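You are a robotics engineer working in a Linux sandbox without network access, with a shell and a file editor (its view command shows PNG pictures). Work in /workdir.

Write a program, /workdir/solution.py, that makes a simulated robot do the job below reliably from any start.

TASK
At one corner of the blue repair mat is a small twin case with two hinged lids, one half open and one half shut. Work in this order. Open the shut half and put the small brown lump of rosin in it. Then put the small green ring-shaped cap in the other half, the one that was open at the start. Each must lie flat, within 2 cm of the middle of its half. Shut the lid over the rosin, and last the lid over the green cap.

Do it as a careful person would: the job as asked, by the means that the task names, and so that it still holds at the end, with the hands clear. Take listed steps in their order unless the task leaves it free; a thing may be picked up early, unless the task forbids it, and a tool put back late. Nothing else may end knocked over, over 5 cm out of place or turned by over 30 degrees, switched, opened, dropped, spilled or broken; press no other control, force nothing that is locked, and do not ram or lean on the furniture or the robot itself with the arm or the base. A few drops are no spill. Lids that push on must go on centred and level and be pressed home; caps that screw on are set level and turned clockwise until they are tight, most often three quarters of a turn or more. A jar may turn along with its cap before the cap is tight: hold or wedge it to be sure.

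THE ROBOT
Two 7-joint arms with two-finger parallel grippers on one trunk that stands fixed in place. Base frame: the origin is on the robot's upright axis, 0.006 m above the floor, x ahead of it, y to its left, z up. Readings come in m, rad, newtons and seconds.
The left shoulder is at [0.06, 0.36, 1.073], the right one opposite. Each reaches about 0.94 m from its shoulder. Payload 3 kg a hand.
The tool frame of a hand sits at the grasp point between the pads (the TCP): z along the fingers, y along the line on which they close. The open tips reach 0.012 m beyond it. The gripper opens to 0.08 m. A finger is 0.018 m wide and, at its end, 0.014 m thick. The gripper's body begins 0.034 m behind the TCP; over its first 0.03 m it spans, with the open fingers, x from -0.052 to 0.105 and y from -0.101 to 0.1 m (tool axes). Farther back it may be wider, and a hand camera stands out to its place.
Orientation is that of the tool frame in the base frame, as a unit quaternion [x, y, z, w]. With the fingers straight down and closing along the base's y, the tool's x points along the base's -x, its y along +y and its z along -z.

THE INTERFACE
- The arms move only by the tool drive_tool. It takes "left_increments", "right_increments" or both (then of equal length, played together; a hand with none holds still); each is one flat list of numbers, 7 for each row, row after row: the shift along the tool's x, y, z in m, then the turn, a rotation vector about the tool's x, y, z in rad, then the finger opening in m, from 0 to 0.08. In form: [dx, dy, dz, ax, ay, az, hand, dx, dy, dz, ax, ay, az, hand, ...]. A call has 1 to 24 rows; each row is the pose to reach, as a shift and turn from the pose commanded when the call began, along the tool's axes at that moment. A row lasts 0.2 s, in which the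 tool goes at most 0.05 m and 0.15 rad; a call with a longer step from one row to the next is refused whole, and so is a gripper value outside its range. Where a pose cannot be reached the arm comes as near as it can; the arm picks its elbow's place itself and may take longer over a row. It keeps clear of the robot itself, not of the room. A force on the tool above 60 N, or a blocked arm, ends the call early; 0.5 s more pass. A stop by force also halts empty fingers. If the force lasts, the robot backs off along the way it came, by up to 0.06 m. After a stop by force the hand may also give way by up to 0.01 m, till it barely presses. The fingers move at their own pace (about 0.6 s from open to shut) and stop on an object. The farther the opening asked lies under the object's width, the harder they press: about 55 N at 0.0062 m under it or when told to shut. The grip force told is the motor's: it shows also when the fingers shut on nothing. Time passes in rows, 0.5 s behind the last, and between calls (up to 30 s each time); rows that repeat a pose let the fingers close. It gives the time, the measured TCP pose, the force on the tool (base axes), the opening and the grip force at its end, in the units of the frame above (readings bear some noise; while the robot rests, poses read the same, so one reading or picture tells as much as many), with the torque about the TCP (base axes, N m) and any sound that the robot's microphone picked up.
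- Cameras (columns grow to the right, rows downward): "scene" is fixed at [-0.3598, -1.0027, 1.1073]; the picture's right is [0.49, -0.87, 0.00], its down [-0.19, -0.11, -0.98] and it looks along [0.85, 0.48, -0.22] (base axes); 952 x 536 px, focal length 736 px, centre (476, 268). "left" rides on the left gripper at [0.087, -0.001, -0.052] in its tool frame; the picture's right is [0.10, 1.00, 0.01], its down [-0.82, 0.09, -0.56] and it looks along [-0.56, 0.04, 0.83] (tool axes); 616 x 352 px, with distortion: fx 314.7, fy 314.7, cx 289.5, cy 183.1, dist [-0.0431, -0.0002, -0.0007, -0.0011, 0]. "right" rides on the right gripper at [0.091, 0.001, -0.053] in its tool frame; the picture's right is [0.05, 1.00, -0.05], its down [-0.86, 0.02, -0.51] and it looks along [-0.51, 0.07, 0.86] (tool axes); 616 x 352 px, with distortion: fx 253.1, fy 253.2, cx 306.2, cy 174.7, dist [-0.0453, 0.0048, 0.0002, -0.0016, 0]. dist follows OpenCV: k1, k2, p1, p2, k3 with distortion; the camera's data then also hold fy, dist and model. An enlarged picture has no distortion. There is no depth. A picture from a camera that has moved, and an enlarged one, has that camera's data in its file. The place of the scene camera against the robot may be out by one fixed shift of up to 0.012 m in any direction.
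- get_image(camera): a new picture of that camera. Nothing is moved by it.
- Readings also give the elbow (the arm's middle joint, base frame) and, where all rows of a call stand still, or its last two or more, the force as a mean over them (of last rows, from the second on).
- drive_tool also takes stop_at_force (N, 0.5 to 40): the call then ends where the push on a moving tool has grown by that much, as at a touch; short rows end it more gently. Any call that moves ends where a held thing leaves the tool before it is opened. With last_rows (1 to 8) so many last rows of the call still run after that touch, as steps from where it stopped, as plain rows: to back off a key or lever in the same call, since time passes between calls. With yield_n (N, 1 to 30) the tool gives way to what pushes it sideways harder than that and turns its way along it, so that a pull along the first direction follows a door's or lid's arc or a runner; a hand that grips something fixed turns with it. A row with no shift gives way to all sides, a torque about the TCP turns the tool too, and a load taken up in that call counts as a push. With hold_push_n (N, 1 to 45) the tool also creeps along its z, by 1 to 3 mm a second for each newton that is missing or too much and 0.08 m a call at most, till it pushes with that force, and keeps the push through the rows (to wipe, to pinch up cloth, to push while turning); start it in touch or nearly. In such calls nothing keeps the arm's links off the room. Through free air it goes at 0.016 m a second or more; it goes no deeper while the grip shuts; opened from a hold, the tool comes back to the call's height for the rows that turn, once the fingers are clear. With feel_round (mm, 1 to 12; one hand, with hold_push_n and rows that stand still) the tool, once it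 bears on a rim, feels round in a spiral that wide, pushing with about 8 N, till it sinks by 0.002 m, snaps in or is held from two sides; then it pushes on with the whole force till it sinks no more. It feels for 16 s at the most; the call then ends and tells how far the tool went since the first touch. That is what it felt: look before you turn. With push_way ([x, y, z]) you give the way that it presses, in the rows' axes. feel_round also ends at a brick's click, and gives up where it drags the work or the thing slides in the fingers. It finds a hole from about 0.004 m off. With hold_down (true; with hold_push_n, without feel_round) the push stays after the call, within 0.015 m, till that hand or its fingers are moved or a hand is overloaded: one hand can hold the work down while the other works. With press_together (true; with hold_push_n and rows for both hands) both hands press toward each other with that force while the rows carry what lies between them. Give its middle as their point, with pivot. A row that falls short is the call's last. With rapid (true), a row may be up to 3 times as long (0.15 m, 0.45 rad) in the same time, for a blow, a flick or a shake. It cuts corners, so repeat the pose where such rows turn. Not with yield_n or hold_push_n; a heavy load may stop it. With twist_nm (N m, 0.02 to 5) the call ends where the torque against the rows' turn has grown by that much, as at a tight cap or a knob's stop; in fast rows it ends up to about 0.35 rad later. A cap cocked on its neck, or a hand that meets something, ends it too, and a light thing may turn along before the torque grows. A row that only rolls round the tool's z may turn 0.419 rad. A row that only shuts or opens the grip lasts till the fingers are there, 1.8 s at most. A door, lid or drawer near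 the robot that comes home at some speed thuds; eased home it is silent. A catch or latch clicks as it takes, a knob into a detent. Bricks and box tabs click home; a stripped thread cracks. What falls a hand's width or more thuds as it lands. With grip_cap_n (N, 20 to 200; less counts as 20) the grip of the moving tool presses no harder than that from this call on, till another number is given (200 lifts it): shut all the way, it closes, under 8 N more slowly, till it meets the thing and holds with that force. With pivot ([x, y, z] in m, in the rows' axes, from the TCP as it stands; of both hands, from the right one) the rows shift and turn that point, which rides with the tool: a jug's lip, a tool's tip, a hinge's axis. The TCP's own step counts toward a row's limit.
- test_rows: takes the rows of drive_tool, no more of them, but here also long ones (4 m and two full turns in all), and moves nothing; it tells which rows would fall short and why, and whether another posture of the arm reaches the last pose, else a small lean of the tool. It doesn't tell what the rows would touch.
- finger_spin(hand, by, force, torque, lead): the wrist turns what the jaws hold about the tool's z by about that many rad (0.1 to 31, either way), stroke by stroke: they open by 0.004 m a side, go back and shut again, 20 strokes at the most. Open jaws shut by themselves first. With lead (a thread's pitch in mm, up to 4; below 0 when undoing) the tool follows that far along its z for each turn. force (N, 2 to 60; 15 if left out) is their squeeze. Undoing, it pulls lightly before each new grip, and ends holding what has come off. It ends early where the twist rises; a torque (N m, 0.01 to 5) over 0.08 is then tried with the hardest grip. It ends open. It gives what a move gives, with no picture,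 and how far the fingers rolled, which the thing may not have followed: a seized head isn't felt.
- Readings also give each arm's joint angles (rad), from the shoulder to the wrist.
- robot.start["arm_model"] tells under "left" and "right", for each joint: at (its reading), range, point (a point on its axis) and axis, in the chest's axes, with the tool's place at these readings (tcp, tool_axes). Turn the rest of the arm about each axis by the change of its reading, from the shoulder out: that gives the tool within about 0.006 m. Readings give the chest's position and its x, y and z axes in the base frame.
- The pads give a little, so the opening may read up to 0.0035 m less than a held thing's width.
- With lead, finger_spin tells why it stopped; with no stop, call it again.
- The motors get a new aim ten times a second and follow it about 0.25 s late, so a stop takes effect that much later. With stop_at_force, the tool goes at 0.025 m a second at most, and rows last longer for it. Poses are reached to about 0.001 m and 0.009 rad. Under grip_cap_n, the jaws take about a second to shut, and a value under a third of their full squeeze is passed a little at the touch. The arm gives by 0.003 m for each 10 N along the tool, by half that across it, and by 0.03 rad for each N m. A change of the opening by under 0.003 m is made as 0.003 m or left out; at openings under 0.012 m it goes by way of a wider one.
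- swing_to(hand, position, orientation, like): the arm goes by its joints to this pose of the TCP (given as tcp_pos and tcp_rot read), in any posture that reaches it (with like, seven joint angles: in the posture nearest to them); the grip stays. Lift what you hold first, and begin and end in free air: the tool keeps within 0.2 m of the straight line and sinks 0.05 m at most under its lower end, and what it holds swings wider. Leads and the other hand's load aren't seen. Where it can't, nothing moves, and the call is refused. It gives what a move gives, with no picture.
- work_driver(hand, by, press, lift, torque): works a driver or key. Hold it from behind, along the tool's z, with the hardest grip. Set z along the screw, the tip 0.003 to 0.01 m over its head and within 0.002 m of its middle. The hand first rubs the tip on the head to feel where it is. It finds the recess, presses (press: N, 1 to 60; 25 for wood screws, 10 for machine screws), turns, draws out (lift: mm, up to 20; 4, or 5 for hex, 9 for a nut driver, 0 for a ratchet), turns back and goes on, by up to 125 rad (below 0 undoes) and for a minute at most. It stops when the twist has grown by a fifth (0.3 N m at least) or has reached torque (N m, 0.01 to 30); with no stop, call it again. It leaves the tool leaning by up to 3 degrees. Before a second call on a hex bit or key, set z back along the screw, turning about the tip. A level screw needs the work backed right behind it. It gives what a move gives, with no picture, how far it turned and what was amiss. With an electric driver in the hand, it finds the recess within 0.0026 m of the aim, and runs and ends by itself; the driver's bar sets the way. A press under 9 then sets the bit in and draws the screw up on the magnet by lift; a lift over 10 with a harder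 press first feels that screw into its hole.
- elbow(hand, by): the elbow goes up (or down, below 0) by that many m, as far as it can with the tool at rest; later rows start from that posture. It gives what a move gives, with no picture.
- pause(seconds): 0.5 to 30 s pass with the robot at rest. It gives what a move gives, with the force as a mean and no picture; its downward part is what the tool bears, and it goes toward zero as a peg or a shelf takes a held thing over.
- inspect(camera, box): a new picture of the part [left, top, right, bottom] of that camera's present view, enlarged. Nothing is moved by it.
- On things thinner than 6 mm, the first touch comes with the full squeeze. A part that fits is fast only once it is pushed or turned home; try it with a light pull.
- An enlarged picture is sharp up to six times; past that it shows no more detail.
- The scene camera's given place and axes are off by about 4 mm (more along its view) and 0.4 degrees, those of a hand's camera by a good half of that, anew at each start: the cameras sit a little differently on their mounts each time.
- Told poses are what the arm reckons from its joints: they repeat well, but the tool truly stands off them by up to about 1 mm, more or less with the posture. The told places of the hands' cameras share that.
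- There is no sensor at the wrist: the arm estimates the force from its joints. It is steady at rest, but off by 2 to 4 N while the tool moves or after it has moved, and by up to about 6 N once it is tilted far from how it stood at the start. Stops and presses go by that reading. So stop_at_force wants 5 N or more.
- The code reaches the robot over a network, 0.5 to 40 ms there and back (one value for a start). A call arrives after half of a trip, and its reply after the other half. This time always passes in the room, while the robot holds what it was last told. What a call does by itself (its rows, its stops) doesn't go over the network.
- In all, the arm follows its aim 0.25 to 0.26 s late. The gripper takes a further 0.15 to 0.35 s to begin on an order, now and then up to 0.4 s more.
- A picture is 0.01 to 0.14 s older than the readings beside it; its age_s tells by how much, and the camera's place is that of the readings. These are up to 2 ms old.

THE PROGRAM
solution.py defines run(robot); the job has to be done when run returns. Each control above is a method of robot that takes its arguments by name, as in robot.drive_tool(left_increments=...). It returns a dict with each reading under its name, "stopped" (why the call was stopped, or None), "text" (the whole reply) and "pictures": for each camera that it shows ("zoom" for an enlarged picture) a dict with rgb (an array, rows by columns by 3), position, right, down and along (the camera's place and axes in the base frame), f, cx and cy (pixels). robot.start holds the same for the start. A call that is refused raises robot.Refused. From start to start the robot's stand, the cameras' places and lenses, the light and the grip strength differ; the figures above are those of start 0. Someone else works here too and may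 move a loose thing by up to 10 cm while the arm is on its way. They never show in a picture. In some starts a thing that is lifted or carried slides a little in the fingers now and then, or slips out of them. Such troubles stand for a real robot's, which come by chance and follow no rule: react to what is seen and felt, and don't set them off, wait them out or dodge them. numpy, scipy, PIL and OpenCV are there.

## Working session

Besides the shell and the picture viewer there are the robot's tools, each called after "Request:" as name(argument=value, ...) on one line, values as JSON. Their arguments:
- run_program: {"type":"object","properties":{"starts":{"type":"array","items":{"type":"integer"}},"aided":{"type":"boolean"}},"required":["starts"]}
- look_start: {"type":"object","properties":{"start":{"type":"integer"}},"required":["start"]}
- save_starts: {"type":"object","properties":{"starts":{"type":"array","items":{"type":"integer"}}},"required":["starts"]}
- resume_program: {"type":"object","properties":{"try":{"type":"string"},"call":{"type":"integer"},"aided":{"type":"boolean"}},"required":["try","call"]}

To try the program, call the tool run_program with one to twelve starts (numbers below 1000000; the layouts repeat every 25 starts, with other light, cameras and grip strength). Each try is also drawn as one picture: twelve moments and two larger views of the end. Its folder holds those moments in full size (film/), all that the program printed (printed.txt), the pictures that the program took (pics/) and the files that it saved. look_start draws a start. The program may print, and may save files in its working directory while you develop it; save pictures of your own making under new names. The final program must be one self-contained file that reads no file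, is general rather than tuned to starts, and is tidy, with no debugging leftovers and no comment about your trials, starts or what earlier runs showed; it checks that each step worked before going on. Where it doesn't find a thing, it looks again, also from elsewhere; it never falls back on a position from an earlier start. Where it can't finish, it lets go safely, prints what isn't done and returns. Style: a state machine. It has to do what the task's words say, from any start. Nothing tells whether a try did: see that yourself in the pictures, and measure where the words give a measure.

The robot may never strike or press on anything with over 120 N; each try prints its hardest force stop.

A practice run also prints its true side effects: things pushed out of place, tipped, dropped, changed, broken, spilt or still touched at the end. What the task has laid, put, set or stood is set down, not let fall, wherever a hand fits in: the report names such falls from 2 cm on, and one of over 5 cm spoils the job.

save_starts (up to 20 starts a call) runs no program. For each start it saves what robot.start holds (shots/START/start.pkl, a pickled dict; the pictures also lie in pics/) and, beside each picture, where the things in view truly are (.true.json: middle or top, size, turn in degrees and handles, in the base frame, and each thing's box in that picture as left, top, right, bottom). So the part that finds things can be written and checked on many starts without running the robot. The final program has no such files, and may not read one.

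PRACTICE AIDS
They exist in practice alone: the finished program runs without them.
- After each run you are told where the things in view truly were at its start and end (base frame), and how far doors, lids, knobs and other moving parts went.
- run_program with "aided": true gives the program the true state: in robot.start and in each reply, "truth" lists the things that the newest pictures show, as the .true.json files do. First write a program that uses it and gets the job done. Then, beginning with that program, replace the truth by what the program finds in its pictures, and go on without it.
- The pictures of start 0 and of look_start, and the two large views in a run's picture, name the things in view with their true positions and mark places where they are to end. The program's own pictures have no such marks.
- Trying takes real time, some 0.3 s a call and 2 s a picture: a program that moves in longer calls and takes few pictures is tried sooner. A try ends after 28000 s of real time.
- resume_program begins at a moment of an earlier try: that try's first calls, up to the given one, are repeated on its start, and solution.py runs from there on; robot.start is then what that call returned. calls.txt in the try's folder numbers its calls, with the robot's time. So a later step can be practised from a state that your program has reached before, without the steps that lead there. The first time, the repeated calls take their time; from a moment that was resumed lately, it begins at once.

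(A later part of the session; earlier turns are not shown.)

```bash
cd /workdir && ./xm runs/028_*
```

```text
== runs/028_start14
att [85.9 6.1 -0.5] w44.8 g0 F [ 0.6 -0. 1.7] lid -0.0 (0 0 0) row 10 (right): touch as touch HL [-1. 1.] toe [-43.3 -62. 0.7] heel [-102.4 -66.8 -5.6] lag [0. 0. 0.]
att [86. 6.5 -0.5] w45.1 g0 F [ 0.6 -5. 4.3] lid -0.0 (0 0 0) lid HL [ 2. -2.] toe [-43.2 -58. 0.7] heel [-102.2 -63. -6. ] lag [ 0. 0. -0.]
att [85.9 7.1 -0.6] w45.1 g0 F [ -4.1 -11.7 18.9] lid -0.0 (0 0 0) seat HL [ 6. -7.] toe [-43.3 -58. 0.6] heel [-102.3 -62.9 -6.7] lag [0.2 0. 0.1]
att [86.1 7.3 0.1] w45.1 g0 F [ -4.6 -15.2 30.2] lid -0.0 (0 0 0) seat HL [11. -7.] toe [-43.5 -57.9 0.5] heel [-102.5 -62.9 -7. ] lag [-0.5 -0.5 0.5]
att [86.2 7.3 0.1] w45.1 g1 F [ -5.3 -20.7 38. ] lid -0.0 (0 0 0) seat HL [23. -7.] toe [-43.5 -57.7 0.4] heel [-102.5 -62.8 -7.1] lag [-0.5 -1. 1.4]
att [86.4 7.3 0.4] w45.1 g0 F [ -7. -20.9 41. ] lid -0.0 (0 0 0) seat HL [ 29. -10.] toe [-43.5 -57.7 0.5] heel [-102.4 -62.9 -7.1] lag [-0.8 -1.3 2.2]
att [86.5 7.3 0.7] w45.1 g1 F [ -4. -17.6 40. ] lid -0.0 (0 0 0) seat HL [34. -7.] toe [-43.6 -57.5 0.5] heel [-102.5 -62.8 -7.1] lag [-1.1 -1.3 3.1]
att [86.5 7.5 0.5] w45.1 g0 F [ -1.5 -19.5 42.2] lid 0.1 (0 0 0) lift HL [40. 3.] toe [-43.5 -57.5 0.6] heel [-102.3 -62.8 -7.2] lag [-0.9 -1.9 3.7]
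att [86.6 7.6 0.7] w45.1 g1 F [ -0.4 -19.6 42.8] lid 0.1 (0 0 0) lift HL [43. 8.] toe [-43.6 -57.4 0.5] heel [-102.5 -62.8 -7.4] lag [-1.1 -2.7 4.1]
att [86.5 7.6 0.8] w45.1 g1 F [ 2.9 -19.9 42.3] lid 0.2 (0 0 0) lift HL [52. 22.] toe [-43.6 -57.4 0.6] heel [-102.4 -62.7 -7.4] lag [-1.2 -3.4 4.8]
att [86.7 7.7 1. ] w45.1 g0 F [ 1.2 -18.8 41.6] lid 0.2 (0 0 0) lift HL [53. 24.] toe [-43.6 -57.3 0.6] heel [-102.4 -62.8 -7.5] lag [-1.4 -4.1 5.2]
att [86.8 7.8 1. ] w45.4 g1 F [ 2.3 -18.4 41.8] lid 0.3 (0 0 0) lift HL [57. 28.] toe [-43.6 -57.2 0.7] heel [-102.4 -62.7 -7.5] lag [-1.4 -4.8 5.6]
att [86.9 9.6 0.9] w45.6 g1 F [ -4.6 -25.3 48.7] lid 2.5 (0 0 0) lift HL [ 68. -10.] toe [-43.5 -56.9 2.5] heel [-102. -62.4 -7.5] lag [-1.4 -3.9 6.1]
att [87.3 12.3 0.9] w46.2 g3 F [ -3.2 -19.9 43.2] lid 5.9 (0 0 0) lift HL [60. 5.] toe [-43.7 -57. 4.8] heel [-101.7 -63. -7.9] lag [-1.6 -2. 5.7]
att [87. 11.9 0.8] w45.1 g0 F [-1.2 -2.1 5.6] lid 7.8 (0 0 0) ease HL [9. 2.] toe [-44.3 -57.4 6.4] heel [-102.3 -63.1 -6. ] lag [ 0.1 -0.3 0.3]
att [87.1 12.6 1.1] w44.8 g0 F [0.1 3. 1.8] lid 8.4 (0 0 0) 
att [87.2 12.7 1. ] w45.1 g0 F [ 0.1 -0.1 0.1] lid 8.4 (0 0 0) 
== runs/028_start29
att [86.2 6.1 -0.1] w45.0 g0 F [-1.3 -0.2 2.1] lid -0.0 (0 0 0) row 8 (left): touch as w touch HL [-1. -1.] toe [-43.4 -60.1 0.6] heel [-102.5 -64.9 -5.7] lag [0. 0. 0.]
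att [85.7 6.8 -0.7] w45.0 g0 F [-0.2 -3.3 2.9] lid 0.0 (0 0 0) lid HL [0. 1.] toe [-43.6 -56.9 0.8] heel [-102.7 -61.2 -6.2] lag [0.3 0.3 0.3]
att [85.8 6.8 -0.9] w45.4 g1 F [-2.7 -3.4 13.8] lid 0.0 (0 0 0) seat HL [-1. -0.] toe [-43.3 -56.9 -0.2] heel [-102.4 -61.3 -7.2] lag [ 0.4 -0.3 0.2]
att [85.8 7. -0.5] w45.2 g1 F [-9. -4.5 27.2] lid -0.0 (0 0 0) seat HL [ 5. -2.] toe [-43.4 -57. -0. ] heel [-102.4 -61.3 -7.3] lag [ 0. -0.7 0.8]
att [86. 7.4 -0.5] w45.2 g1 F [-7.2 -8.8 32.6] lid 0.1 (0 0 0) seat HL [12. 1.] toe [-43.4 -56.8 0.1] heel [-102.3 -61.3 -7.5] lag [ 0. -0.9 1.6]
att [86.1 7.5 -0.7] w45.2 g1 F [ -8.6 -11.5 39.2] lid 0.1 (0 0 0) seat HL [22. 0.] toe [-43.4 -56.6 0.1] heel [-102.3 -61.3 -7.6] lag [ 0.3 -1.1 2.5]
att [86.3 7.5 -0.4] w45.2 g2 F [ -4.3 -14.9 40.4] lid 0.1 (0 0 0) seat HL [31. 4.] toe [-43.4 -56.4 0.1] heel [-102.3 -61.3 -7.5] lag [-0. -1.1 3.3]
att [86.3 7.5 -0.3] w45.2 g1 F [ -2.7 -15. 39.6] lid 0.2 (0 0 0) lift HL [35. 9.] toe [-43.4 -56.4 0.2] heel [-102.3 -61.3 -7.6] lag [-0.1 -1.9 3.9]
att [86.4 7.8 -0.2] w45.2 g1 F [ 1.1 -17.8 39.8] lid 0.3 (0 0 0) lift HL [41. 16.] toe [-43.4 -56.4 0.3] heel [-102.3 -61.3 -7.7] lag [-0.2 -2.4 4.4]
att [86.4 8.9 -0.6] w45.5 g2 F [ -1. -18.2 43.3] lid 1.5 (0 0 0) lift HL [46. 10.] toe [-43.7 -56. 1.5] heel [-102.4 -60.9 -7.6] lag [ 0.1 -2.1 4.9]
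att [86.6 11.2 -0.4] w46.0 g3 F [ -5.8 -17.8 46.8] lid 4.6 (0 0 0) lift HL [43. -2.] toe [-43.6 -56. 3.7] heel [-101.8 -61.2 -7.8] lag [-0.2 -0.6 4.6]
att [86.1 11.1 -0.7] w45.1 g0 F [-1.3 -2.2 5.9] lid 5.9 (0 0 0) ease HL [3. 2.] toe [-43.7 -56.5 5. ] heel [-102. -61.2 -6.4] lag [ 0.2 -0.1 0.5]
att [86.1 11.3 -0.5] w45.0 g0 F [-0.8 2.6 3.2] lid 6.2 (0 0 0) 
att [86.2 11.5 -0.6] w45.0 g0 F [-0.4 -1.1 0.8] lid 6.2 (0 0 0) 
```

```bash
cd /workdir && ls && cat mk.sh && wc -l src/*.py dev/*.py && cat src/a_head.py src/d_arm.py
```

```text
__pycache__
dev
lg
m1.png
m2.png
m_right.png
m_scene.png
mk.sh
pics
runs
shots
solution.py
src
start0
tr.py
xl
xm
#!/bin/bash
cd /workdir; cat src/*.py "$@" > solution.py; python3 -m py_compile solution.py
    35 src/a_head.py
   168 src/b_vision.py
   236 src/c_fit.py
   249 src/d_arm.py
   525 src/e_job.py
    21 dev/base.py
    25 dev/e1.py
    35 dev/e2.py
    19 dev/e3.py
    27 dev/e4.py
     7 dev/e5.py
    16 dev/e6.py
    23 dev/e7.py
     6 dev/ed.py
    27 dev/exp.py
    86 dev/fake.py
    71 dev/hook.py
    10 dev/i1.py
    11 dev/i2.py
    19 dev/i3.py
    20 dev/k1.py
     8 dev/k2.py
    11 dev/k3.py
    16 dev/l1.py
     8 dev/l2.py
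    10 dev/l3.py
    13 dev/l4.py
    44 dev/lib0.py
    10 dev/ms.py
    27 dev/ov.py
    29 dev/p1.py
     9 dev/show.py
    22 dev/sm.py
    12 dev/t1.py
    13 dev/t2.py
    28 dev/t3.py
    35 dev/t4.py
    29 dev/viz.py
    33 dev/x1.py
    30 dev/x2.py
    50 dev/x3.py
    56 dev/x4.py
    38 dev/x5.py
    42 dev/x6.py
    43 dev/x7.py
    33 dev/x9.py
  2285 total
"""Puts the rosin and the green cap into the twin case on the repair mat and shuts both lids.

Places on the bench are given in the case frame: its origin lies on the hinge line between
the two halves, at the height of the case's rim; x runs from the lids' tabs to their hinges,
y along the hinges towards the narrow half, z up. All lengths are in metres.
"""
import collections
import copy
import itertools
from typing import NamedTuple

import cv2
import numpy as np
from scipy.optimize import least_squares, minimize
from scipy.spatial.transform import Rotation

MM = 0.001
UP = np.array([0.0, 0.0, 1.0])


def mm(*values):
    return np.array(values, float) * MM


def unit(v):
    return np.asarray(v, float) / np.linalg.norm(v)


def turn(rotvec):
    return cv2.Rodrigues(np.asarray(rotvec, float))[0]


def rotvec_of(matrix):
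    return Rotation.from_matrix(matrix).as_rotvec()


# ---------------------------------------------------------------- planning

TIP = 12 * MM
FINGER_HALF_WIDTH = 9 * MM
FINGER_THICKNESS = 14 * MM
ROW_STEP, ROW_TURN, MAX_ROWS = 0.04, 0.13, 24
LEAST_ELBOW_BEND = 0.74
WANTED_ROOM, LEAST_ROOM = 20 * MM, 2 * MM

# Keep-out boxes round the mat in the case frame: low corner, high corner, room wanted.
TALL_THINGS = np.array([
    mm(-310, 113, -800, 600, 135, 1500, 20),     # glass pane
    mm(-274, 78, -800, -222, 135, 1500, 20),     # near post
    mm(138, 66, -10, 190, 135, 1500, 20),        # far post
    mm(-222, 78, -10, -129, 120, 160, 15),       # bottle
    mm(-215, 70, -10, -136, 120, 160, 15),       # its belly
    mm(-205, 70, -10, -145, 120, 185, 20),       # its cap
    mm(-90, -800, -10, 300, -305, 125, 20),      # laptop and flux bottle
    mm(110, -800, -10, 330, -340, 340, 20),      # laptop screen
])
BENCH = mm(-310, -1200, -800, 600, 135, 4, 8)


class Trouble(Exception):
    """A step cannot be done."""


class Pose(NamedTuple):
    position: np.ndarray
    axes: np.ndarray

    def raised(self, height):
        return Pose(self.position + UP * height, self.axes)

    def turned_about(self, point, rotvec):
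        rotation = turn(rotvec)
        return Pose(point + rotation @ (self.position - point), rotation @ self.axes)


def attitude(yaw, ahead=0.0, aside=0.0):
    """Tool axes with the fingers down, turned by yaw, then pointed along x and y (degrees)."""
    return turn(np.radians([aside, -ahead, 0.0])) @ turn(UP * np.radians(yaw)) @ np.diag([-1.0, 1.0, -1.0])


def between(start, end, step=ROW_STEP, angle=ROW_TURN):
    """Evenly spaced poses after start, up to end."""
    shift, spin = end.position - start.position, rotvec_of(start.axes.T @ end.axes)
    count = int(max(1, np.ceil(np.linalg.norm(shift) / step), np.ceil(np.linalg.norm(spin) / angle)))
    return [Pose(start.position + shift * k, start.axes @ turn(spin * k)) for k in np.arange(1, count + 1) / count]


def through(start, poses, step=ROW_STEP, angle=ROW_TURN):
    return [pose for a, b in zip([start, *poses], poses) for pose in between(a, b, step, angle)]


def lid_boxes(half, degrees):
    """Keep-out lines along an open lid's upper edge and tab."""
    middle = half.middle[1]
    lines = [(LID_LENGTH, half.right, half.left), (LID_LENGTH + 4.5 * MM, middle - 3 * MM, middle + 3 * MM)]
    return np.array([[*lid_point(radius, degrees, y0), *lid_point(radius, degrees, y1), 4 * MM]
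                     for radius, y0, y1 in lines])


def hand_balls(inward, camera_position, camera_along):
    """Balls (x, y, z, radius) in the tool frame that fill the hand; the last two are the fingers."""
    balls = [(x, y, -40, 6) for x in (-13, -4, 4, 13) for y in np.linspace(-96, 96, 31)]
    balls += [(x, y, z, 20) for x, z in ((-6, -62), (6, -62), (-12, -84), (12, -84)) for y in np.linspace(-84, 84, 7)]
    balls += [(-40, y, z, 14) for y in (-8, 8) for z in (-62, -84)]
    balls += [(0, 0, z, 50) for z in (-135, -175, -215, -250)]
    balls += [(-42, -42 * inward, -128, 32), (0, 92 * inward, -105, 15), (58, 0, -84, 14)]
    balls += [(*(camera_position / MM - 14 * camera_along), 22), (0, -30, -12, 28), (0, 30, -12, 28)]
    return np.array(balls) * MM


class Chain:
    """Kinematics and bulk of one arm."""

    def __init__(self, start, side, eye):
        model = start["arm_model"][side]
        chest, axes = np.array(start["chest position"]), np.array(start["chest axes"])
        self.zero = np.array(model["at"])
        self.low, self.high = np.array(model["range"]).T + [[0.06], [-0.06]]
        self.low[3] = LEAST_ELBOW_BEND
        self.points = chest + np.array(model["point"]) @ axes
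        self.axes = np.array([unit(axis) for axis in np.array(model["axis"]) @ axes])
        self.tool = Pose(chest + np.array(model["tcp"]) @ axes,
                         Rotation.from_matrix((np.array(model["tool_axes"]) @ axes).T).as_matrix())
        self.inward = 1 if side == "right" else -1
        self.hand = hand_balls(self.inward, eye.position, eye.axes[:, 2])

    def place(self, joints):
        """The tool's pose, and a point and the direction of each joint's axis."""
        rotation, shift = np.eye(3), np.zeros(3)
        points, axes = np.empty((7, 3)), np.empty((7, 3))
        for i, angle in enumerate(joints - self.zero):
            points[i], axes[i] = rotation @ self.points[i] + shift, rotation @ self.axes[i]
            rotation = rotation @ turn(self.axes[i] * angle)
            shift = points[i] - rotation @ self.points[i]
        return Pose(rotation @ self.tool.position + shift, rotation @ self.tool.axes), points, axes

    def follow(self, joints, goal):
        """The nearest joint angles that give a nearby pose; None where it is out of reach."""
        low, high = np.minimum(self.low, joints - 0.02), np.maximum(self.high, joints + 0.02)
        for _ in range(6):
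            pose, points, axes = self.place(joints)
            error = np.append(goal.position - pose.position, cv2.Rodrigues(goal.axes @ pose.axes.T)[0])
            if np.abs(error).max() < 3e-4:
                return joints if np.all((joints > low) & (joints < high)) else None
            jacobian = np.hstack([np.cross(axes, pose.position - points), axes]).T
            joints = joints + jacobian.T @ np.linalg.solve(jacobian @ jacobian.T + 1e-6 * np.eye(6), error)
        return None

    def swivelled(self, joints):
        """Postures that hold the tool where it is, with the elbow swung to either side."""
        pose, postures = self.place(joints)[0], [joints]
        for nudge in (-0.12, 0.12):
            posture = joints
            for _ in range(5):
                posture = self.follow(posture + nudge * np.array([-0.7, 0, 1, 0, -0.7, 0, 0]), pose)
                if posture is None:
                    break
                postures.append(posture)
        return postures

    def balls(self, joints):
        pose, points, axes = self.place(joints)
        shoulder, elbow, wrist = points[0], points[3], points[4]
        upper, bulge = unit(points[2] - shoulder), axes[5] * self.inward
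        back = axes[4] * np.sign(axes[4] @ (elbow - wrist))
        arm = [(shoulder + upper * d, 0.065) for d in (0.1, 0.18, 0.26)]
        arm += [(elbow + axes[3] * d, 0.068) for d in (-0.045, 0.045)]
        arm += [(wrist + back * d + bulge * b, radius) for d, b, radius in (
            (0, 0, 0.058), (0, 0.08, 0.058), (0.06, 0.085, 0.045), (0.12, 0.075, 0.04),
            (0.18, 0.04, 0.058), (0.24, 0, 0.062), (0.31, 0, 0.062))]
        hand = np.column_stack([pose.position + self.hand[:, :3] @ pose.axes.T, self.hand[:, 3]])
        return np.vstack([[[*centre, radius] for centre, radius in arm], hand])


def room_left(balls, frame, boxes):
    """For each box, its distance from the arm. The fingers count for the tall things only."""
    centres = frame.from_base(balls[:, :3])[:, None]
    outside = np.maximum(np.maximum(boxes[:, :3] - centres, centres - boxes[:, 3:6]), 0.0)
    room = np.linalg.norm(outside, axis=2) - balls[:, 3:]
    room[-2:, len(TALL_THINGS):] = np.inf
    return room.min(axis=0)


def gap_between(balls, others):
    distance = np.linalg.norm(balls[:, None, :3] - others[:, :3], axis=2)
    return np.min(distance - balls[:, 3:] - others[:, 3])


# ---------------------------------------------------------------- moving

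class Arm:
    """One arm: its newest readings, the pose and opening it was last told, and its moves."""

    def __init__(self, robot, side):
        self.robot, self.side = robot, side
        self.clicked = False
        self.read(robot.start)
        self.aim, self.opening = self.pose, self.width
        self.start_view = View(robot.start["pictures"][side])
        self.eye = Pose((self.start_view.position - self.pose.position) @ self.pose.axes,
                        self.pose.axes.T @ self.start_view.axes)
        self.chain = Chain(robot.start, side, self.eye)

    def read(self, reply):
        side = self.side
        self.pose = Pose(np.array(reply[side + "_tcp_pos"]), Rotation.from_quat(reply[side + "_tcp_rot"]).as_matrix())
        self.joints = np.array(reply[side + "_joint angles"])
        self.force = np.array(reply[side + "_ft_force"])
        self.torque = np.array(reply[side + "_ft_torque"])
        self.width = reply[side + "_gripper_width"]
        self.clicked |= "click" in reply["text"]

    def play(self, poses, opening=None, **options):
        """Drives through the poses, one a row. Returns why it stopped early, or None."""
        if opening is not None:
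            self.opening = opening
        for first in range(0, len(poses), MAX_ROWS):
            part, (origin, axes) = poses[first:first + MAX_ROWS], self.aim
            rows = [[*((pose.position - origin) @ axes), *rotvec_of(axes.T @ pose.axes), np.clip(self.opening, 0, 0.08)]
                    for pose in part]
            reply = self.robot.drive_tool(**{self.side + "_increments": np.ravel(rows).tolist()}, **options)
            self.read(reply)
            if reply["stopped"]:
                self.aim = self.pose
                return reply["stopped"]
            self.aim = part[-1]
        return None

    def move(self, *poses, step=ROW_STEP, angle=ROW_TURN, rest=0, **options):
        rows = through(self.aim, poses, step, angle)
        return self.play(rows + rows[-1:] * rest, **options)

    def travel(self, *poses, **options):
        """A move that begins in free air, where the arm stands as it was told."""
        self.aim = self.pose
        return self.move(*poses, **options)

    def take_posture(self, joints):
        """Swings the elbow round to the given joint angles, if the robot allows it."""
        if np.abs(joints - self.joints).max() > 0.1:
            try:
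                self.read(self.robot.swing_to(hand=self.side, position=self.pose.position.tolist(), like=joints.tolist(),
                                              orientation=Rotation.from_matrix(self.pose.axes).as_quat().tolist()))
            except self.robot.Refused:
                return
            self.aim = self.pose

    def set_fingers(self, opening, **options):
        return self.play([self.aim], opening, **options)

    def look(self, points=None):
        """A picture from the hand's camera, enlarged to the part that holds the given points."""
        if points is None:
            return View(self.robot.get_image(camera=self.side)["pictures"][self.side])
        view = copy.copy(self.start_view)
        view.position = self.pose.position + self.pose.axes @ self.eye.position
        view.axes = self.pose.axes @ self.eye.axes
        pixels = np.clip(view.project(points)[0], 0, view.size)
        size = view.size * np.clip(np.max(np.ptp(pixels, axis=0) / view.size), 1 / 6, 0.95)
        corner = np.clip((pixels.min(0) + pixels.max(0) - size) / 2, 0, view.size - size)
        box = [int(value) for value in (*corner, *(corner + size))]
        return View(self.robot.inspect(camera=self.side, box=box)["pictures"]["zoom"])

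    def rehearse(self, poses, frame, lids=(), joints=None):
        """How far a path eats into the room wanted round things, and the joints at its end.

        The first is infinite where the path is out of reach or would touch something.
        """
        joints = self.joints if joints is None else joints
        boxes = np.vstack([TALL_THINGS, BENCH, *lids])
        at_start = room_left(self.chain.balls(joints), frame, boxes)
        least, wanted = np.minimum(LEAST_ROOM, at_start - MM), np.minimum(boxes[:, 6], at_start)
        worst = 0.0
        for pose in through(self.chain.place(joints)[0], poses, 0.03, 0.2):
            joints = self.chain.follow(joints, pose)
            if joints is None:
                return np.inf, None
            room = room_left(self.chain.balls(joints), frame, boxes)
            if np.any(room < least):
                return np.inf, None
            wanted = np.clip(room, wanted, boxes[:, 6])
            worst = max(worst, np.max(wanted - room))
        return worst, joints
```

```bash
cd /workdir && cat src/e_job.py
```

```text
# ---------------------------------------------------------------- the job

LEANS = [(ahead, aside) for ahead in range(0, 29, 4) for aside in range(0, 33, 4) if np.hypot(ahead, aside) < 37]
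TRAVEL_Z = 64 * MM
CARRY_Z = 11 * MM
GENTLE_GRIP, FULL_GRIP = 20, 200
TOUCH_FORCE, PRESS_LIMIT = 6, 52
AJAR, LOW, STEEP, UPRIGHT, WIDE_OPEN = 5.0, 30.0, 60.0, 94.0, 106.0

# Where the hand's camera stands, and the hand's yaw in degrees, for each kind of look.
SURVEY = ((mm(-110, -100, 175), 45), (mm(-20, -100, 135), 105), (mm(-135, -35, 135), 0))
CASE_VIEWS = ((mm(-20, -105, 140), 100), (mm(-110, -90, 150), 50), (mm(-60, -120, 135), 80))
SEARCH_VIEWS = ((mm(-170, -160, 190), 90), (mm(-70, -150, 175), 90), (mm(-170, -280, 220), 90),
                (mm(-260, -110, 200), 20))


def tip_extent(axes, opening, direction):
    """How far the two fingertips' end faces reach from their middle along a direction."""
    along = np.abs(np.asarray(direction, float) @ axes)
    return FINGER_HALF_WIDTH * along[0] + (opening / 2 + FINGER_THICKNESS) * along[1]


def box_corners(low, high):
    return np.array(list(itertools.product(*zip(low, high))))


def lies_in_place(item, seen):
    """Whether an item lies near the middle of its half, too far from the walls to lean on one."""
    offset = np.abs(seen.centre - item.half.middle)[:2]
    return np.linalg.norm(offset) < 15 * MM and np.all(offset < (item.half.inside - item.length) / 2 + 1.5 * MM)


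class Job:
    """The state machine. Each state does one step, checks it and returns the next state."""

    def __init__(self, robot):
        self.robot = robot
        self.arms = [Arm(robot, "right"), Arm(robot, "left")]
        self.arm = None
        self.frame = None
        self.mount = np.zeros(6)
        self.matches = []
        self.angles = {WIDE: 0.0, NARROW: 100.0}
        self.item, self.half = ROSIN, WIDE
        self.sighting = None
        self.held_width = None
        self.visits = collections.Counter()
        self.to_do = ["open the shut half", "put the rosin in", "put the green cap in",
                      "shut the wide half", "shut the narrow half"]

    def run(self):
        state = self.find_bench
        try:
            while state:
                state = state()
        except (Trouble, self.robot.Refused) as trouble:
            print("Stopped:", trouble)
            self.give_up()
        print("Not done: " + "; ".join(self.to_do) if self.to_do else "Done.")

    def attempt(self, what, limit):
        """Counts the tries at one step from 0 and gives up at the limit."""
        self.visits[what] += 1
        if self.visits[what] > limit:
            raise Trouble("could not " + what)
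        return self.visits[what] - 1

    def tick_off(self, step):
        if step in self.to_do:
            self.to_do.remove(step)

    # -- poses and paths

    def tips_at(self, point, axes, opening=0.0):
        """The pose that centres the fingertips over a point, with their lowest edge at its height."""
        middle = np.asarray(point) + UP * tip_extent(axes, opening, UP)
        return Pose(self.frame.to_base(middle - TIP * axes[:, 2]), self.frame.axes @ axes)

    def tips(self):
        """The point that the fingertips are centred over, at the height of their lowest edge."""
        position, axes = self.arm.pose
        return self.frame.from_base(position + TIP * axes[:, 2]) - UP * tip_extent(axes, self.arm.width, UP)

    def left_tip_height(self):
        """The height in the base frame of the pad's lower edge on the hand's +y side."""
        position, axes = self.arm.pose
        return position[2] + axes[2] @ [0.0, self.arm.width / 2, TIP] - 6 * MM * abs(axes[2, 0])

    def at_height(self, pose, height):
        """The pose raised, where need be, so that the open fingertips are at least that high."""
        lowest = self.frame.from_base(pose.position + TIP * pose.axes[:, 2])[2] - tip_extent(pose.axes, 0.08, UP)
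        return pose.raised(max(0.0, height - lowest))

    def over_to(self, pose):
        """A path to a pose that passes above the open lids."""
        return [self.at_height(self.arm.pose, TRAVEL_Z), self.at_height(pose, TRAVEL_Z), pose]

    def choose(self, options, what):
        """The best of the options (cost, path, ...) that can be driven, without its cost."""
        lids = [lid_boxes(half, angle) for half, angle in self.angles.items() if angle > 30]
        best_cost, best = np.inf, None
        for cost, *option in sorted(options, key=lambda option: option[0]):
            if cost >= best_cost:
                break
            cost += 0.5 * self.arm.rehearse(option[0], self.frame, lids)[0] / MM
            if cost < best_cost:
                best_cost, best = cost, option
        if best is None:
            raise Trouble("no clear way to " + what)
        return best

    def drive(self, path, **options):
        """Drives a path through free air and checks that the hand arrived."""
        stopped = self.arm.travel(*path, **options)
        if stopped or np.linalg.norm(self.arm.pose.position - path[-1].position) > 8 * MM:
            raise Trouble(f"the hand did not get where it should ({stopped})")

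    def lower(self, depth, **options):
        """Goes down slowly till the hand bears on something. Returns why it stopped, or None."""
        return self.arm.move(self.arm.aim.raised(-depth), step=1.2 * MM, stop_at_force=TOUCH_FORCE, **options)

    # -- looking

    def look(self, low, high):
        return self.arm.look(self.frame.to_base(box_corners(low, high))).remounted(self.mount)

    def go_to_view(self, camera, yaw):
        """Brings the hand's camera to a place, with the open fingers at the edge of its picture."""
        options = []
        for turned, (ahead, aside) in itertools.product((0, 15, 30, -15), LEANS):
            axes = self.frame.axes @ attitude(yaw + turned, ahead, aside)
            pose = self.at_height(Pose(self.frame.to_base(camera) - axes @ self.arm.eye.position, axes), TRAVEL_Z)
            options.append((0.3 * ahead + 0.8 * aside + 0.1 * abs(turned), self.over_to(pose)))
        self.drive(self.choose(options, "a place to look from")[0], opening=0.08, rest=1)

    def match_case(self, doubt, mount):
        view = self.arm.look(self.frame.to_base(box_corners(mm(-90, -64, 0), mm(4, 60, 0))))
        return EdgeMatch(view.remounted(mount), self.frame, case_edges(self.angles), doubt)

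    def look_at_case(self):
        """Looks at the case from the side, follows a shift of the mat and measures both lids."""
        for camera, yaw in CASE_VIEWS:
            self.go_to_view(camera, yaw)
            match = self.match_case(12 * MM, self.mount)
            if match.share > 0.35:
                frame = match.at_height(self.frame.origin[2])
                view = self.look(mm(-55, -62, 0), mm(20, 52, 45))
                angles = {half: lid_angle(view, frame, half) for half in self.angles}
                if None not in angles.values():
                    self.frame, self.angles = frame, angles
                    return
        raise Trouble("the case and its lids are not made out")

    def look_near(self, centre, reach):
        """Looks closely at a small part of the bench. Returns the item's sighting, or None."""
        low, high = centre - [reach, reach, 0], centre + [reach, reach, 0]
        return next((seen for seen in find_item(self.look(low, high), self.frame, self.item, low, high)
                     if seen.misfit < 0.75), None)

    # -- states: getting ready

    def find_bench(self):
        tries = self.attempt("find the blue mat", 4)
        pictures = self.robot.start["pictures"]
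        if tries:
            for arm in self.arms:
                arm.travel(arm.pose.raised(0.04).turned_about(arm.pose.position, UP * 0.25 * tries * (-1) ** tries))
            pictures = {name: self.robot.get_image(camera=name)["pictures"][name] for name in pictures}
        self.frame = find_mat([View(picture) for picture in pictures.values()])
        return self.choose_arm if self.frame else self.find_bench

    def awkwardness(self, arm, joints):
        """How much the hand has to lean, and the arm to crowd things, to work from a posture."""
        def cost(point, axes):
            return arm.rehearse([self.tips_at(point, axes)], self.frame, joints=joints)[0] / MM

        return (min(lean + cost(mm(-45, 10, 30), attitude(90, lean / 2, lean)) for lean in range(0, 33, 8))
                + min(lean + cost(mm(-42, -27, 10), attitude(0, lean)) for lean in range(0, 25, 6)))

    def choose_arm(self):
        """Takes the arm and posture that suit the case best and moves the other arm away."""
        station = self.tips_at(mm(-110, -90, 110), attitude(30))
        gate = self.tips_at(mm(-330, -120, 280), attitude(15))
        plans = []
        for arm in self.arms:
            level = Pose(np.append(station.position[:2], arm.pose.position[2]), station.axes)
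            routes = [(*arm.rehearse(path, self.frame), path) for path in ([station], [level, station], [gate, station])]
            crowding, arrival, path = min(routes, key=lambda route: route[0] / MM + len(route[2]))
            if arrival is not None:
                plans += [(crowding / MM + self.awkwardness(arm, joints) + 6 * np.linalg.norm(joints - arrival),
                           arm, path, joints) for joints in arm.chain.swivelled(arrival)]
        cost, arm, path, joints = min(plans, key=lambda plan: plan[0], default=(np.inf,) * 4)
        if cost == np.inf:
            raise Trouble("neither arm reaches the case")
        postures = [arm.rehearse([self.tips_at(point, attitude(60))], self.frame, joints=joints)[1]
                    for point in mm([-250, -70, 100], [-250, -190, 100], [-80, -190, 100], [-60, -20, 100])]
        busy = np.vstack([arm.chain.balls(q) for q in [arm.joints, joints, *postures] if q is not None])
        self.park(next(other for other in self.arms if other is not arm), busy)
        self.arm = arm
        self.drive(path)
        arm.take_posture(joints)
        return self.survey_case

    def park(self, idle, busy):
        plans = []
        for back, out, up in itertools.product((0, 0.04, 0.12), (0, 0.1, 0.2, 0.3), (0, 0.1)):
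            behind = Pose(idle.pose.position + [-back, 0, up], idle.pose.axes)
            path = [behind, Pose(behind.position + [0, -out * idle.chain.inward, 0], behind.axes)]
            crowding, joints = idle.rehearse(path, self.frame)
            if joints is not None:
                gap = min(gap_between(idle.chain.balls(joints), busy), 0.08)
                plans.append((2 * crowding - gap + 0.05 * (back + out + up), path))
        if plans:
            idle.travel(*min(plans, key=lambda plan: plan[0])[1])

    def survey_case(self):
        """Measures the case from three sides, which also tells how the camera sits on the hand."""
        tries = self.attempt("make out the case", 3)
        self.matches = []
        for camera, yaw in SURVEY:
            self.go_to_view(camera + UP * 0.02 * tries, yaw)
            match = self.match_case(0.024 + 0.01 * tries, np.zeros(6))
            if match.share > 0.4:
                self.matches.append(match)
                self.frame = match.frame
        if len(self.matches) < 2:
            views = [self.arm.look(), View(self.robot.get_image(camera="scene")["pictures"]["scene"])]
            self.frame = find_mat(views) or self.frame
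            return self.survey_case
        self.frame, self.mount = fit_case(self.matches)
        return self.pry_catch

    # -- states: opening

    def pry_catch(self):
        """Frees the lid from its catch, which is stronger than the mat is heavy.

        The hand leans, so that one pad takes the lid's edge and the other the wall of the box
        below the opposite edge. Leaning on lifts the one and holds the other down.
        """
        self.attempt("free the lid from its catch", 5)
        arm, span = self.arm, WIDE.left - WIDE.right
        opening = span + 6 * MM
        point = np.array([-40 * MM, WIDE.middle[1], 7 * MM])
        options = [(ahead, self.over_to(self.tips_at(point, attitude(0, ahead, 3.5), opening)))
                   for ahead in range(0, 25, 2)]
        path, = self.choose(options, "the shut lid")
        self.drive(path, opening=opening)
        arm.travel(path[-1].raised(-5 * MM))
        if not self.lower(14 * MM):
            return self.survey_case
        rim_height = self.left_tip_height()
        if self.matches:
            self.frame, self.mount = fit_case(self.matches, rim_height)
            self.matches = []
        arm.move(arm.aim.raised(-MM), opening=span - 13 * MM, grip_cap_n=FULL_GRIP, rest=4)
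        gripped = arm.aim
        fulcrum = self.frame.to_base([point[0], WIDE.right, -3 * MM])
        for degrees in range(1, 14):
            lean = self.frame.axes[:, 0] * np.radians(degrees)
            stopped = arm.move(gripped.turned_about(fulcrum, lean).raised(-0.6 * MM * degrees))
            if stopped or arm.width < span - 4 * MM or self.left_tip_height() > rim_height + 3 * MM:
                break
        arm.set_fingers(opening + 4 * MM)
        arm.move(arm.aim.raised(20 * MM))
        self.angles[WIDE] = AJAR
        return self.check_opening

    def check_opening(self):
        self.look_at_case()
        if self.angles[WIDE] < AJAR / 2:
            return self.pry_catch
        if self.angles[WIDE] < STEEP - 13:
            return self.lift_lid
        if min(self.angles.values()) < UPRIGHT:
            return self.push_lid_open
        self.tick_off("open the shut half")
        return self.search_item

    def lift_lid(self):
        """Pinches the free lid by its front corners and turns with it as far as the arm allows."""
        self.attempt("lift the lid", 10)
        arm, span, start = self.arm, WIDE.left - WIDE.right, self.angles[WIDE]
        corner = lid_point(LID_LENGTH - 5 * MM, start, WIDE.middle[1], LID_Z / 2)
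        hinge = self.frame.to_base(HINGE)
        options = []
        for ahead, end, slip in itertools.product(range(0, 45, 3), np.arange(STEEP, start + 5, -3), (0.0, 0.8)):
            axes = attitude(0, ahead)
            x, y, z = corner + axes @ mm(-4, 0, 6) - UP * tip_extent(axes, 0.0, UP)
            pinch = self.tips_at([x, y, max(z, RIM_Z + MM)], axes)
            swings = np.radians(np.linspace(0, end - start, 2 + int((end - start) / 4)))[:, None] * self.frame.axes[:, 1]
            arc = [pinch.turned_about(self.frame.to_base(corner), -slip * swing).turned_about(hinge, swing)
                   for swing in swings]
            options.append((STEEP - end + 0.1 * abs(2 * ahead + start - end) + 100 * slip,
                            self.over_to(pinch.raised(10 * MM)) + arc, end))
        path, end = self.choose(options, "swing the lid")
        self.drive(path[:3], opening=span + 10 * MM)
        arm.travel(path[3], step=2 * MM, stop_at_force=TOUCH_FORCE)
        arm.set_fingers(span - 5 * MM, grip_cap_n=GENTLE_GRIP)
        if abs(arm.width - span) < 3 * MM:
            arm.move(*path[4:], stop_at_force=15)
            self.angles[WIDE] = end
        arm.set_fingers(span + 10 * MM)
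        return self.check_opening

    def push_lid_open(self):
        """Pushes the less open lid back with shut fingers."""
        self.attempt("push the lid open", 5)
        half = min(self.angles, key=self.angles.get)
        y, start = half.middle[1] - 10 * MM, self.angles[half]
        before = lid_point(LID_LENGTH + 5 * MM, min(start, 90), y)[0] - 4 * MM
        options = []
        for yaw, lean in itertools.product((90, 0), [lean for lean in LEANS if start + lean[0] >= STEEP]):
            axes = attitude(yaw, *lean)
            reach, rise = tip_extent(axes, 0.0, [1, 0, 0]), 2 * tip_extent(axes, 0.0, UP)
            end = lid_point(32 * MM, WIDE_OPEN, y) - [reach, 0, rise / 2]
            first = self.tips_at([before - reach, y, end[2]], axes)
            options.append((0.4 * np.hypot(*lean), self.over_to(first) + [self.tips_at(end, axes)]))
        path, = self.choose(options, "push the lid open")
        self.drive(path[:3], opening=0.0)
        self.arm.travel(path[3], step=3 * MM, stop_at_force=8)
        self.arm.travel(Pose(self.arm.pose.position - 8 * MM * self.frame.axes[:, 0], path[3].axes))
        self.angles[half] = WIDE_OPEN
        return self.check_opening

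    # -- states: putting an item away

    def search_item(self):
        tries = self.attempt("find the " + self.item.name, 12)
        self.go_to_view(*SEARCH_VIEWS[tries % len(SEARCH_VIEWS)])
        view = self.arm.look().remounted(self.mount)
        guesses = find_item(view, self.frame, self.item, mm(-330, -260), mm(60, 70))[:4]
        closer = [self.look_near(guess.centre, 0.022) for guess in guesses if guess.misfit < guesses[0].misfit + 0.5]
        self.sighting = min(filter(None, closer), key=lambda seen: seen.misfit, default=None)
        return self.measure_item if self.sighting else self.search_item

    def measure_item(self):
        """Takes a close look from nearly straight above, where the item's height hardly matters."""
        x, y, _ = self.sighting.centre
        self.go_to_view([x, min(y - 50 * MM, -110 * MM), 155 * MM], 90)
        self.sighting = self.look_near(self.sighting.centre, 0.04)
        if self.sighting is None:
            return self.search_item
        return self.next_item if lies_in_place(self.item, self.sighting) else self.pick_item

    def grasp_options(self):
        item, seen = self.item, self.sighting
        clutter = np.vstack([seen.clutter, case_edges(self.angles)[:, :3]])
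        grasps = [(yaw, item.width, 0.0) for yaw in range(-30, 151, 15)]
        if item.length > item.width:
            grasps = [((seen.heading + quarter + 40) % 180 - 40, width, cost)
                      for quarter, width, cost in ((0, item.width, 0.0), (90, item.length, 6.0))]
        for (yaw, width, cost), spare in itertools.product(grasps, mm(14, 7)):
            opening = width + spare
            x, y, _ = np.abs((clutter - seen.centre) @ attitude(yaw)).T
            under = np.sum((x < FINGER_HALF_WIDTH + 2 * MM) & (y < opening / 2 + FINGER_THICKNESS + 2 * MM))
            cost += 0.02 * abs(yaw - 90) + 0.5 * under - 0.3 * spare / MM
            for lean in LEANS:
                axes = attitude(yaw, *lean)
                pose = self.tips_at([*seen.centre[:2], FLOOR_Z], axes, opening)
                yield cost + 3 * tip_extent(axes, opening, UP) / MM, pose, opening

    def pick_item(self):
        self.attempt("pick up the " + self.item.name, 8)
        arm, hover = self.arm, 16 * MM
        options = [(cost, self.over_to(pose.raised(hover))) for cost, pose, _ in self.grasp_options()]
        self.drive(self.choose(options, "the " + self.item.name)[0], opening=0.05, rest=1)
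        close = self.look_near(self.sighting.centre, 0.03)
        if close is None or np.linalg.norm(close.centre - self.sighting.centre) > 6 * MM:
            return self.search_item
        options = [(cost, [pose.raised(hover), pose.raised(9 * MM), pose], opening)
                   for cost, pose, opening in self.grasp_options()]
        path, opening = self.choose(options, "the " + self.item.name)
        self.drive(path[:1], opening=opening, rest=2)
        arm.travel(path[1])
        self.lower(16 * MM)
        arm.move(arm.aim.raised(0.8 * MM))
        arm.set_fingers(0.0, grip_cap_n=GENTLE_GRIP)
        if not 0.7 * self.item.width < arm.width < 1.25 * self.item.length:
            arm.set_fingers(opening)
            return self.search_item
        self.held_width = arm.width
        return self.carry_item

    def holding(self):
        return self.arm.width > 0.5 * self.item.height

    def carry_item(self):
        """Carries the item low, round the other half if it can, and sets it down in its own.

        Where the fingers do not fit between the walls, they come down on the rim.
        """
        arm, half, width = self.arm, self.item.half, self.held_width
        fits = half.inside[1] > width + 2 * FINGER_THICKNESS + 6 * MM
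        yaws, ground = ((0,), FLOOR_Z) if fits else (range(75, 136, 15), RIM_Z)
        lanes = mm(-30) if half is WIDE else mm(-95, -66, -30)
        lifted = arm.pose.raised(max(CARRY_Z - self.tips()[2], 5 * MM))
        options = []
        for yaw, lean, short, (rank, lane) in itertools.product(yaws, LEANS, (0, 1), enumerate(lanes)):
            axes = attitude(yaw, *lean)
            x, y, _ = half.middle - mm(2, 0, 0) - short * mm(3, 2 if fits else 4, 0)
            points = [(lane, WIDE.right - 20 * MM, CARRY_Z), (lane, y - 15 * MM, CARRY_Z), (x, y, CARRY_Z), (x, y, ground)]
            if self.tips()[1] > WIDE.right and self.tips()[0] > lanes[0]:
                points = points[2:]
            cost = tip_extent(axes, width, UP) / MM + 0.1 * np.hypot(*lean) + 1.5 * short + 4 * rank
            options.append((cost, [lifted, *(self.tips_at(point, axes, width) for point in points)]))
        path, = self.choose(options, "the " + half.name)
        stopped = arm.travel(path[0], step=0.01) or arm.move(*path[1:-1], step=0.025)
        if not stopped and self.holding():
            arm.travel(path[-2].raised(-4 * MM))
            self.lower(CARRY_Z - ground + 3 * MM)
            arm.move(arm.aim.raised(0.8 * MM))
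            arm.set_fingers(arm.width + 6 * MM)
            arm.travel(arm.pose.raised(15 * MM), step=5 * MM)
        elif self.holding():
            self.attempt("carry the " + self.item.name, 3)
            return self.carry_item
        self.held_width = None
        return self.check_item

    def check_item(self):
        self.look_at_case()
        if min(self.angles.values()) < STEEP + 20:
            return self.check_opening
        self.sighting = self.look_near(self.item.half.middle, 0.035)
        if self.sighting is None:
            return self.search_item
        return self.next_item if lies_in_place(self.item, self.sighting) else self.measure_item

    def next_item(self):
        self.tick_off(f"put the {self.item.name} in")
        if self.item is ROSIN:
            self.item = CAP
            return self.search_item
        self.item, self.arm.clicked = ROSIN, False
        rosin = self.look_near(WIDE.middle, 0.035)
        return self.swing_lid_down if rosin and lies_in_place(ROSIN, rosin) else self.search_item

    # -- states: shutting

    def swing_lid_down(self):
        """Sweeps the lid down from behind, with shut fingers or the open hand's far finger."""
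        half = self.half
        self.attempt("swing down the lid of the " + half.name, 5)
        behind = max(lid_point(radius, self.angles[half], 0.0, LID_Z)[0] for radius in mm(30, 52)) + 4 * MM
        options = []
        for opening, yaw, lean, short in itertools.product((0.0, 0.08), (90, 105), LEANS, mm(0, 12)):
            axes, y = attitude(yaw, *lean), half.middle[1] - short
            contact = axes @ [0.0, -opening / 2 if opening else FINGER_THICKNESS, TIP]
            start = behind + FINGER_HALF_WIDTH * abs(axes[0, 0]) + 16 * MM * np.tan(np.radians(lean[0]))
            sweep = [self.at_height(Pose(self.frame.to_base([x, y, z] - contact), self.frame.axes @ axes), 6 * MM)
                     for x, z in [(start, 33 * MM), *mm([-20, 33], [-40, 15])]]
            x, _, z = self.frame.from_base(sweep[-1].position) + contact
            end = np.degrees(np.arctan2(z - LID_Z, -x))
            if end < min(self.angles[half] - 8, 43):
                cost = 0.4 * np.hypot(*lean) + 0.2 * short / MM + 0.05 * yaw + 40 * opening + 0.3 * end
                options.append((cost, self.over_to(sweep[0]) + sweep[1:], opening, end))
        path, opening, end = self.choose(options, "the back of the lid")
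        self.drive(path[:2], opening=opening)
        self.arm.travel(*path[2:], step=5 * MM, stop_at_force=12)
        self.angles[half] = end
        return self.check_shutting

    def press_lid_home(self):
        """Presses on the lid's front, harder step by step, till its catch clicks."""
        half, arm = self.half, self.arm
        self.attempt("shut the " + half.name, 4)
        options = []
        for yaw, lean, short in itertools.product((90, 105), LEANS, mm(0, 10)):
            axes = attitude(yaw, *lean)
            front = [MM - LID_LENGTH + tip_extent(axes, 0.0, [1, 0, 0]), half.middle[1] - short, 32 * MM]
            above = self.tips_at(front, axes)
            options.append((0.4 * np.hypot(*lean) + 0.2 * short / MM + 0.05 * yaw,
                            [*self.over_to(above), above.raised(-23 * MM), above.raised(-30 * MM)]))
        path, = self.choose(options, "the front of the lid")
        self.drive(path[:2], opening=0.0)
        arm.travel(path[2])
        arm.move(path[3], step=4 * MM, stop_at_force=12)
        self.lower(14 * MM)
        for _ in range(20):
            if arm.clicked or np.linalg.norm(arm.force) > PRESS_LIMIT or self.tips()[2] > 8 * MM:
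                break
            ease = np.append(arm.force[:2] * 0.1 * MM, -2.5 * MM)
            if arm.move(Pose(arm.aim.position + ease, arm.aim.axes), step=1.5 * MM):
                break
        arm.move(path[2], step=0.01)
        self.angles[half] = AJAR
        return self.check_shutting

    def check_shutting(self):
        self.look_at_case()
        angle, clicked, self.arm.clicked = self.angles[self.half], self.arm.clicked, False
        if angle > LOW:
            return self.swing_lid_down
        if angle > (3.0 if clicked else 1.2):
            return self.press_lid_home
        self.angles[self.half] = 0.0
        self.tick_off("shut the " + self.half.name)
        if self.half is WIDE:
            self.half = NARROW
            return self.swing_lid_down if self.angles[NARROW] > LOW else self.press_lid_home
        return self.withdraw

    # -- states: ending

    def withdraw(self):
        self.go_to_view(mm(-175, -190, 235), 60)

    def give_up(self):
        """Sets down what is held, where the hand is, and moves clear."""
        if self.arm is None:
            return
        try:
            if self.held_width is not None and self.holding():
                self.arm.aim = self.arm.pose
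                self.lower(self.tips()[2] - TABLE_Z + 4 * MM)
            self.arm.set_fingers(self.arm.width + 8 * MM)
            self.withdraw()
        except (Trouble, self.robot.Refused) as trouble:
            print("The hand stays where it is:", trouble)


def run(robot):
    Job(robot).run()
```

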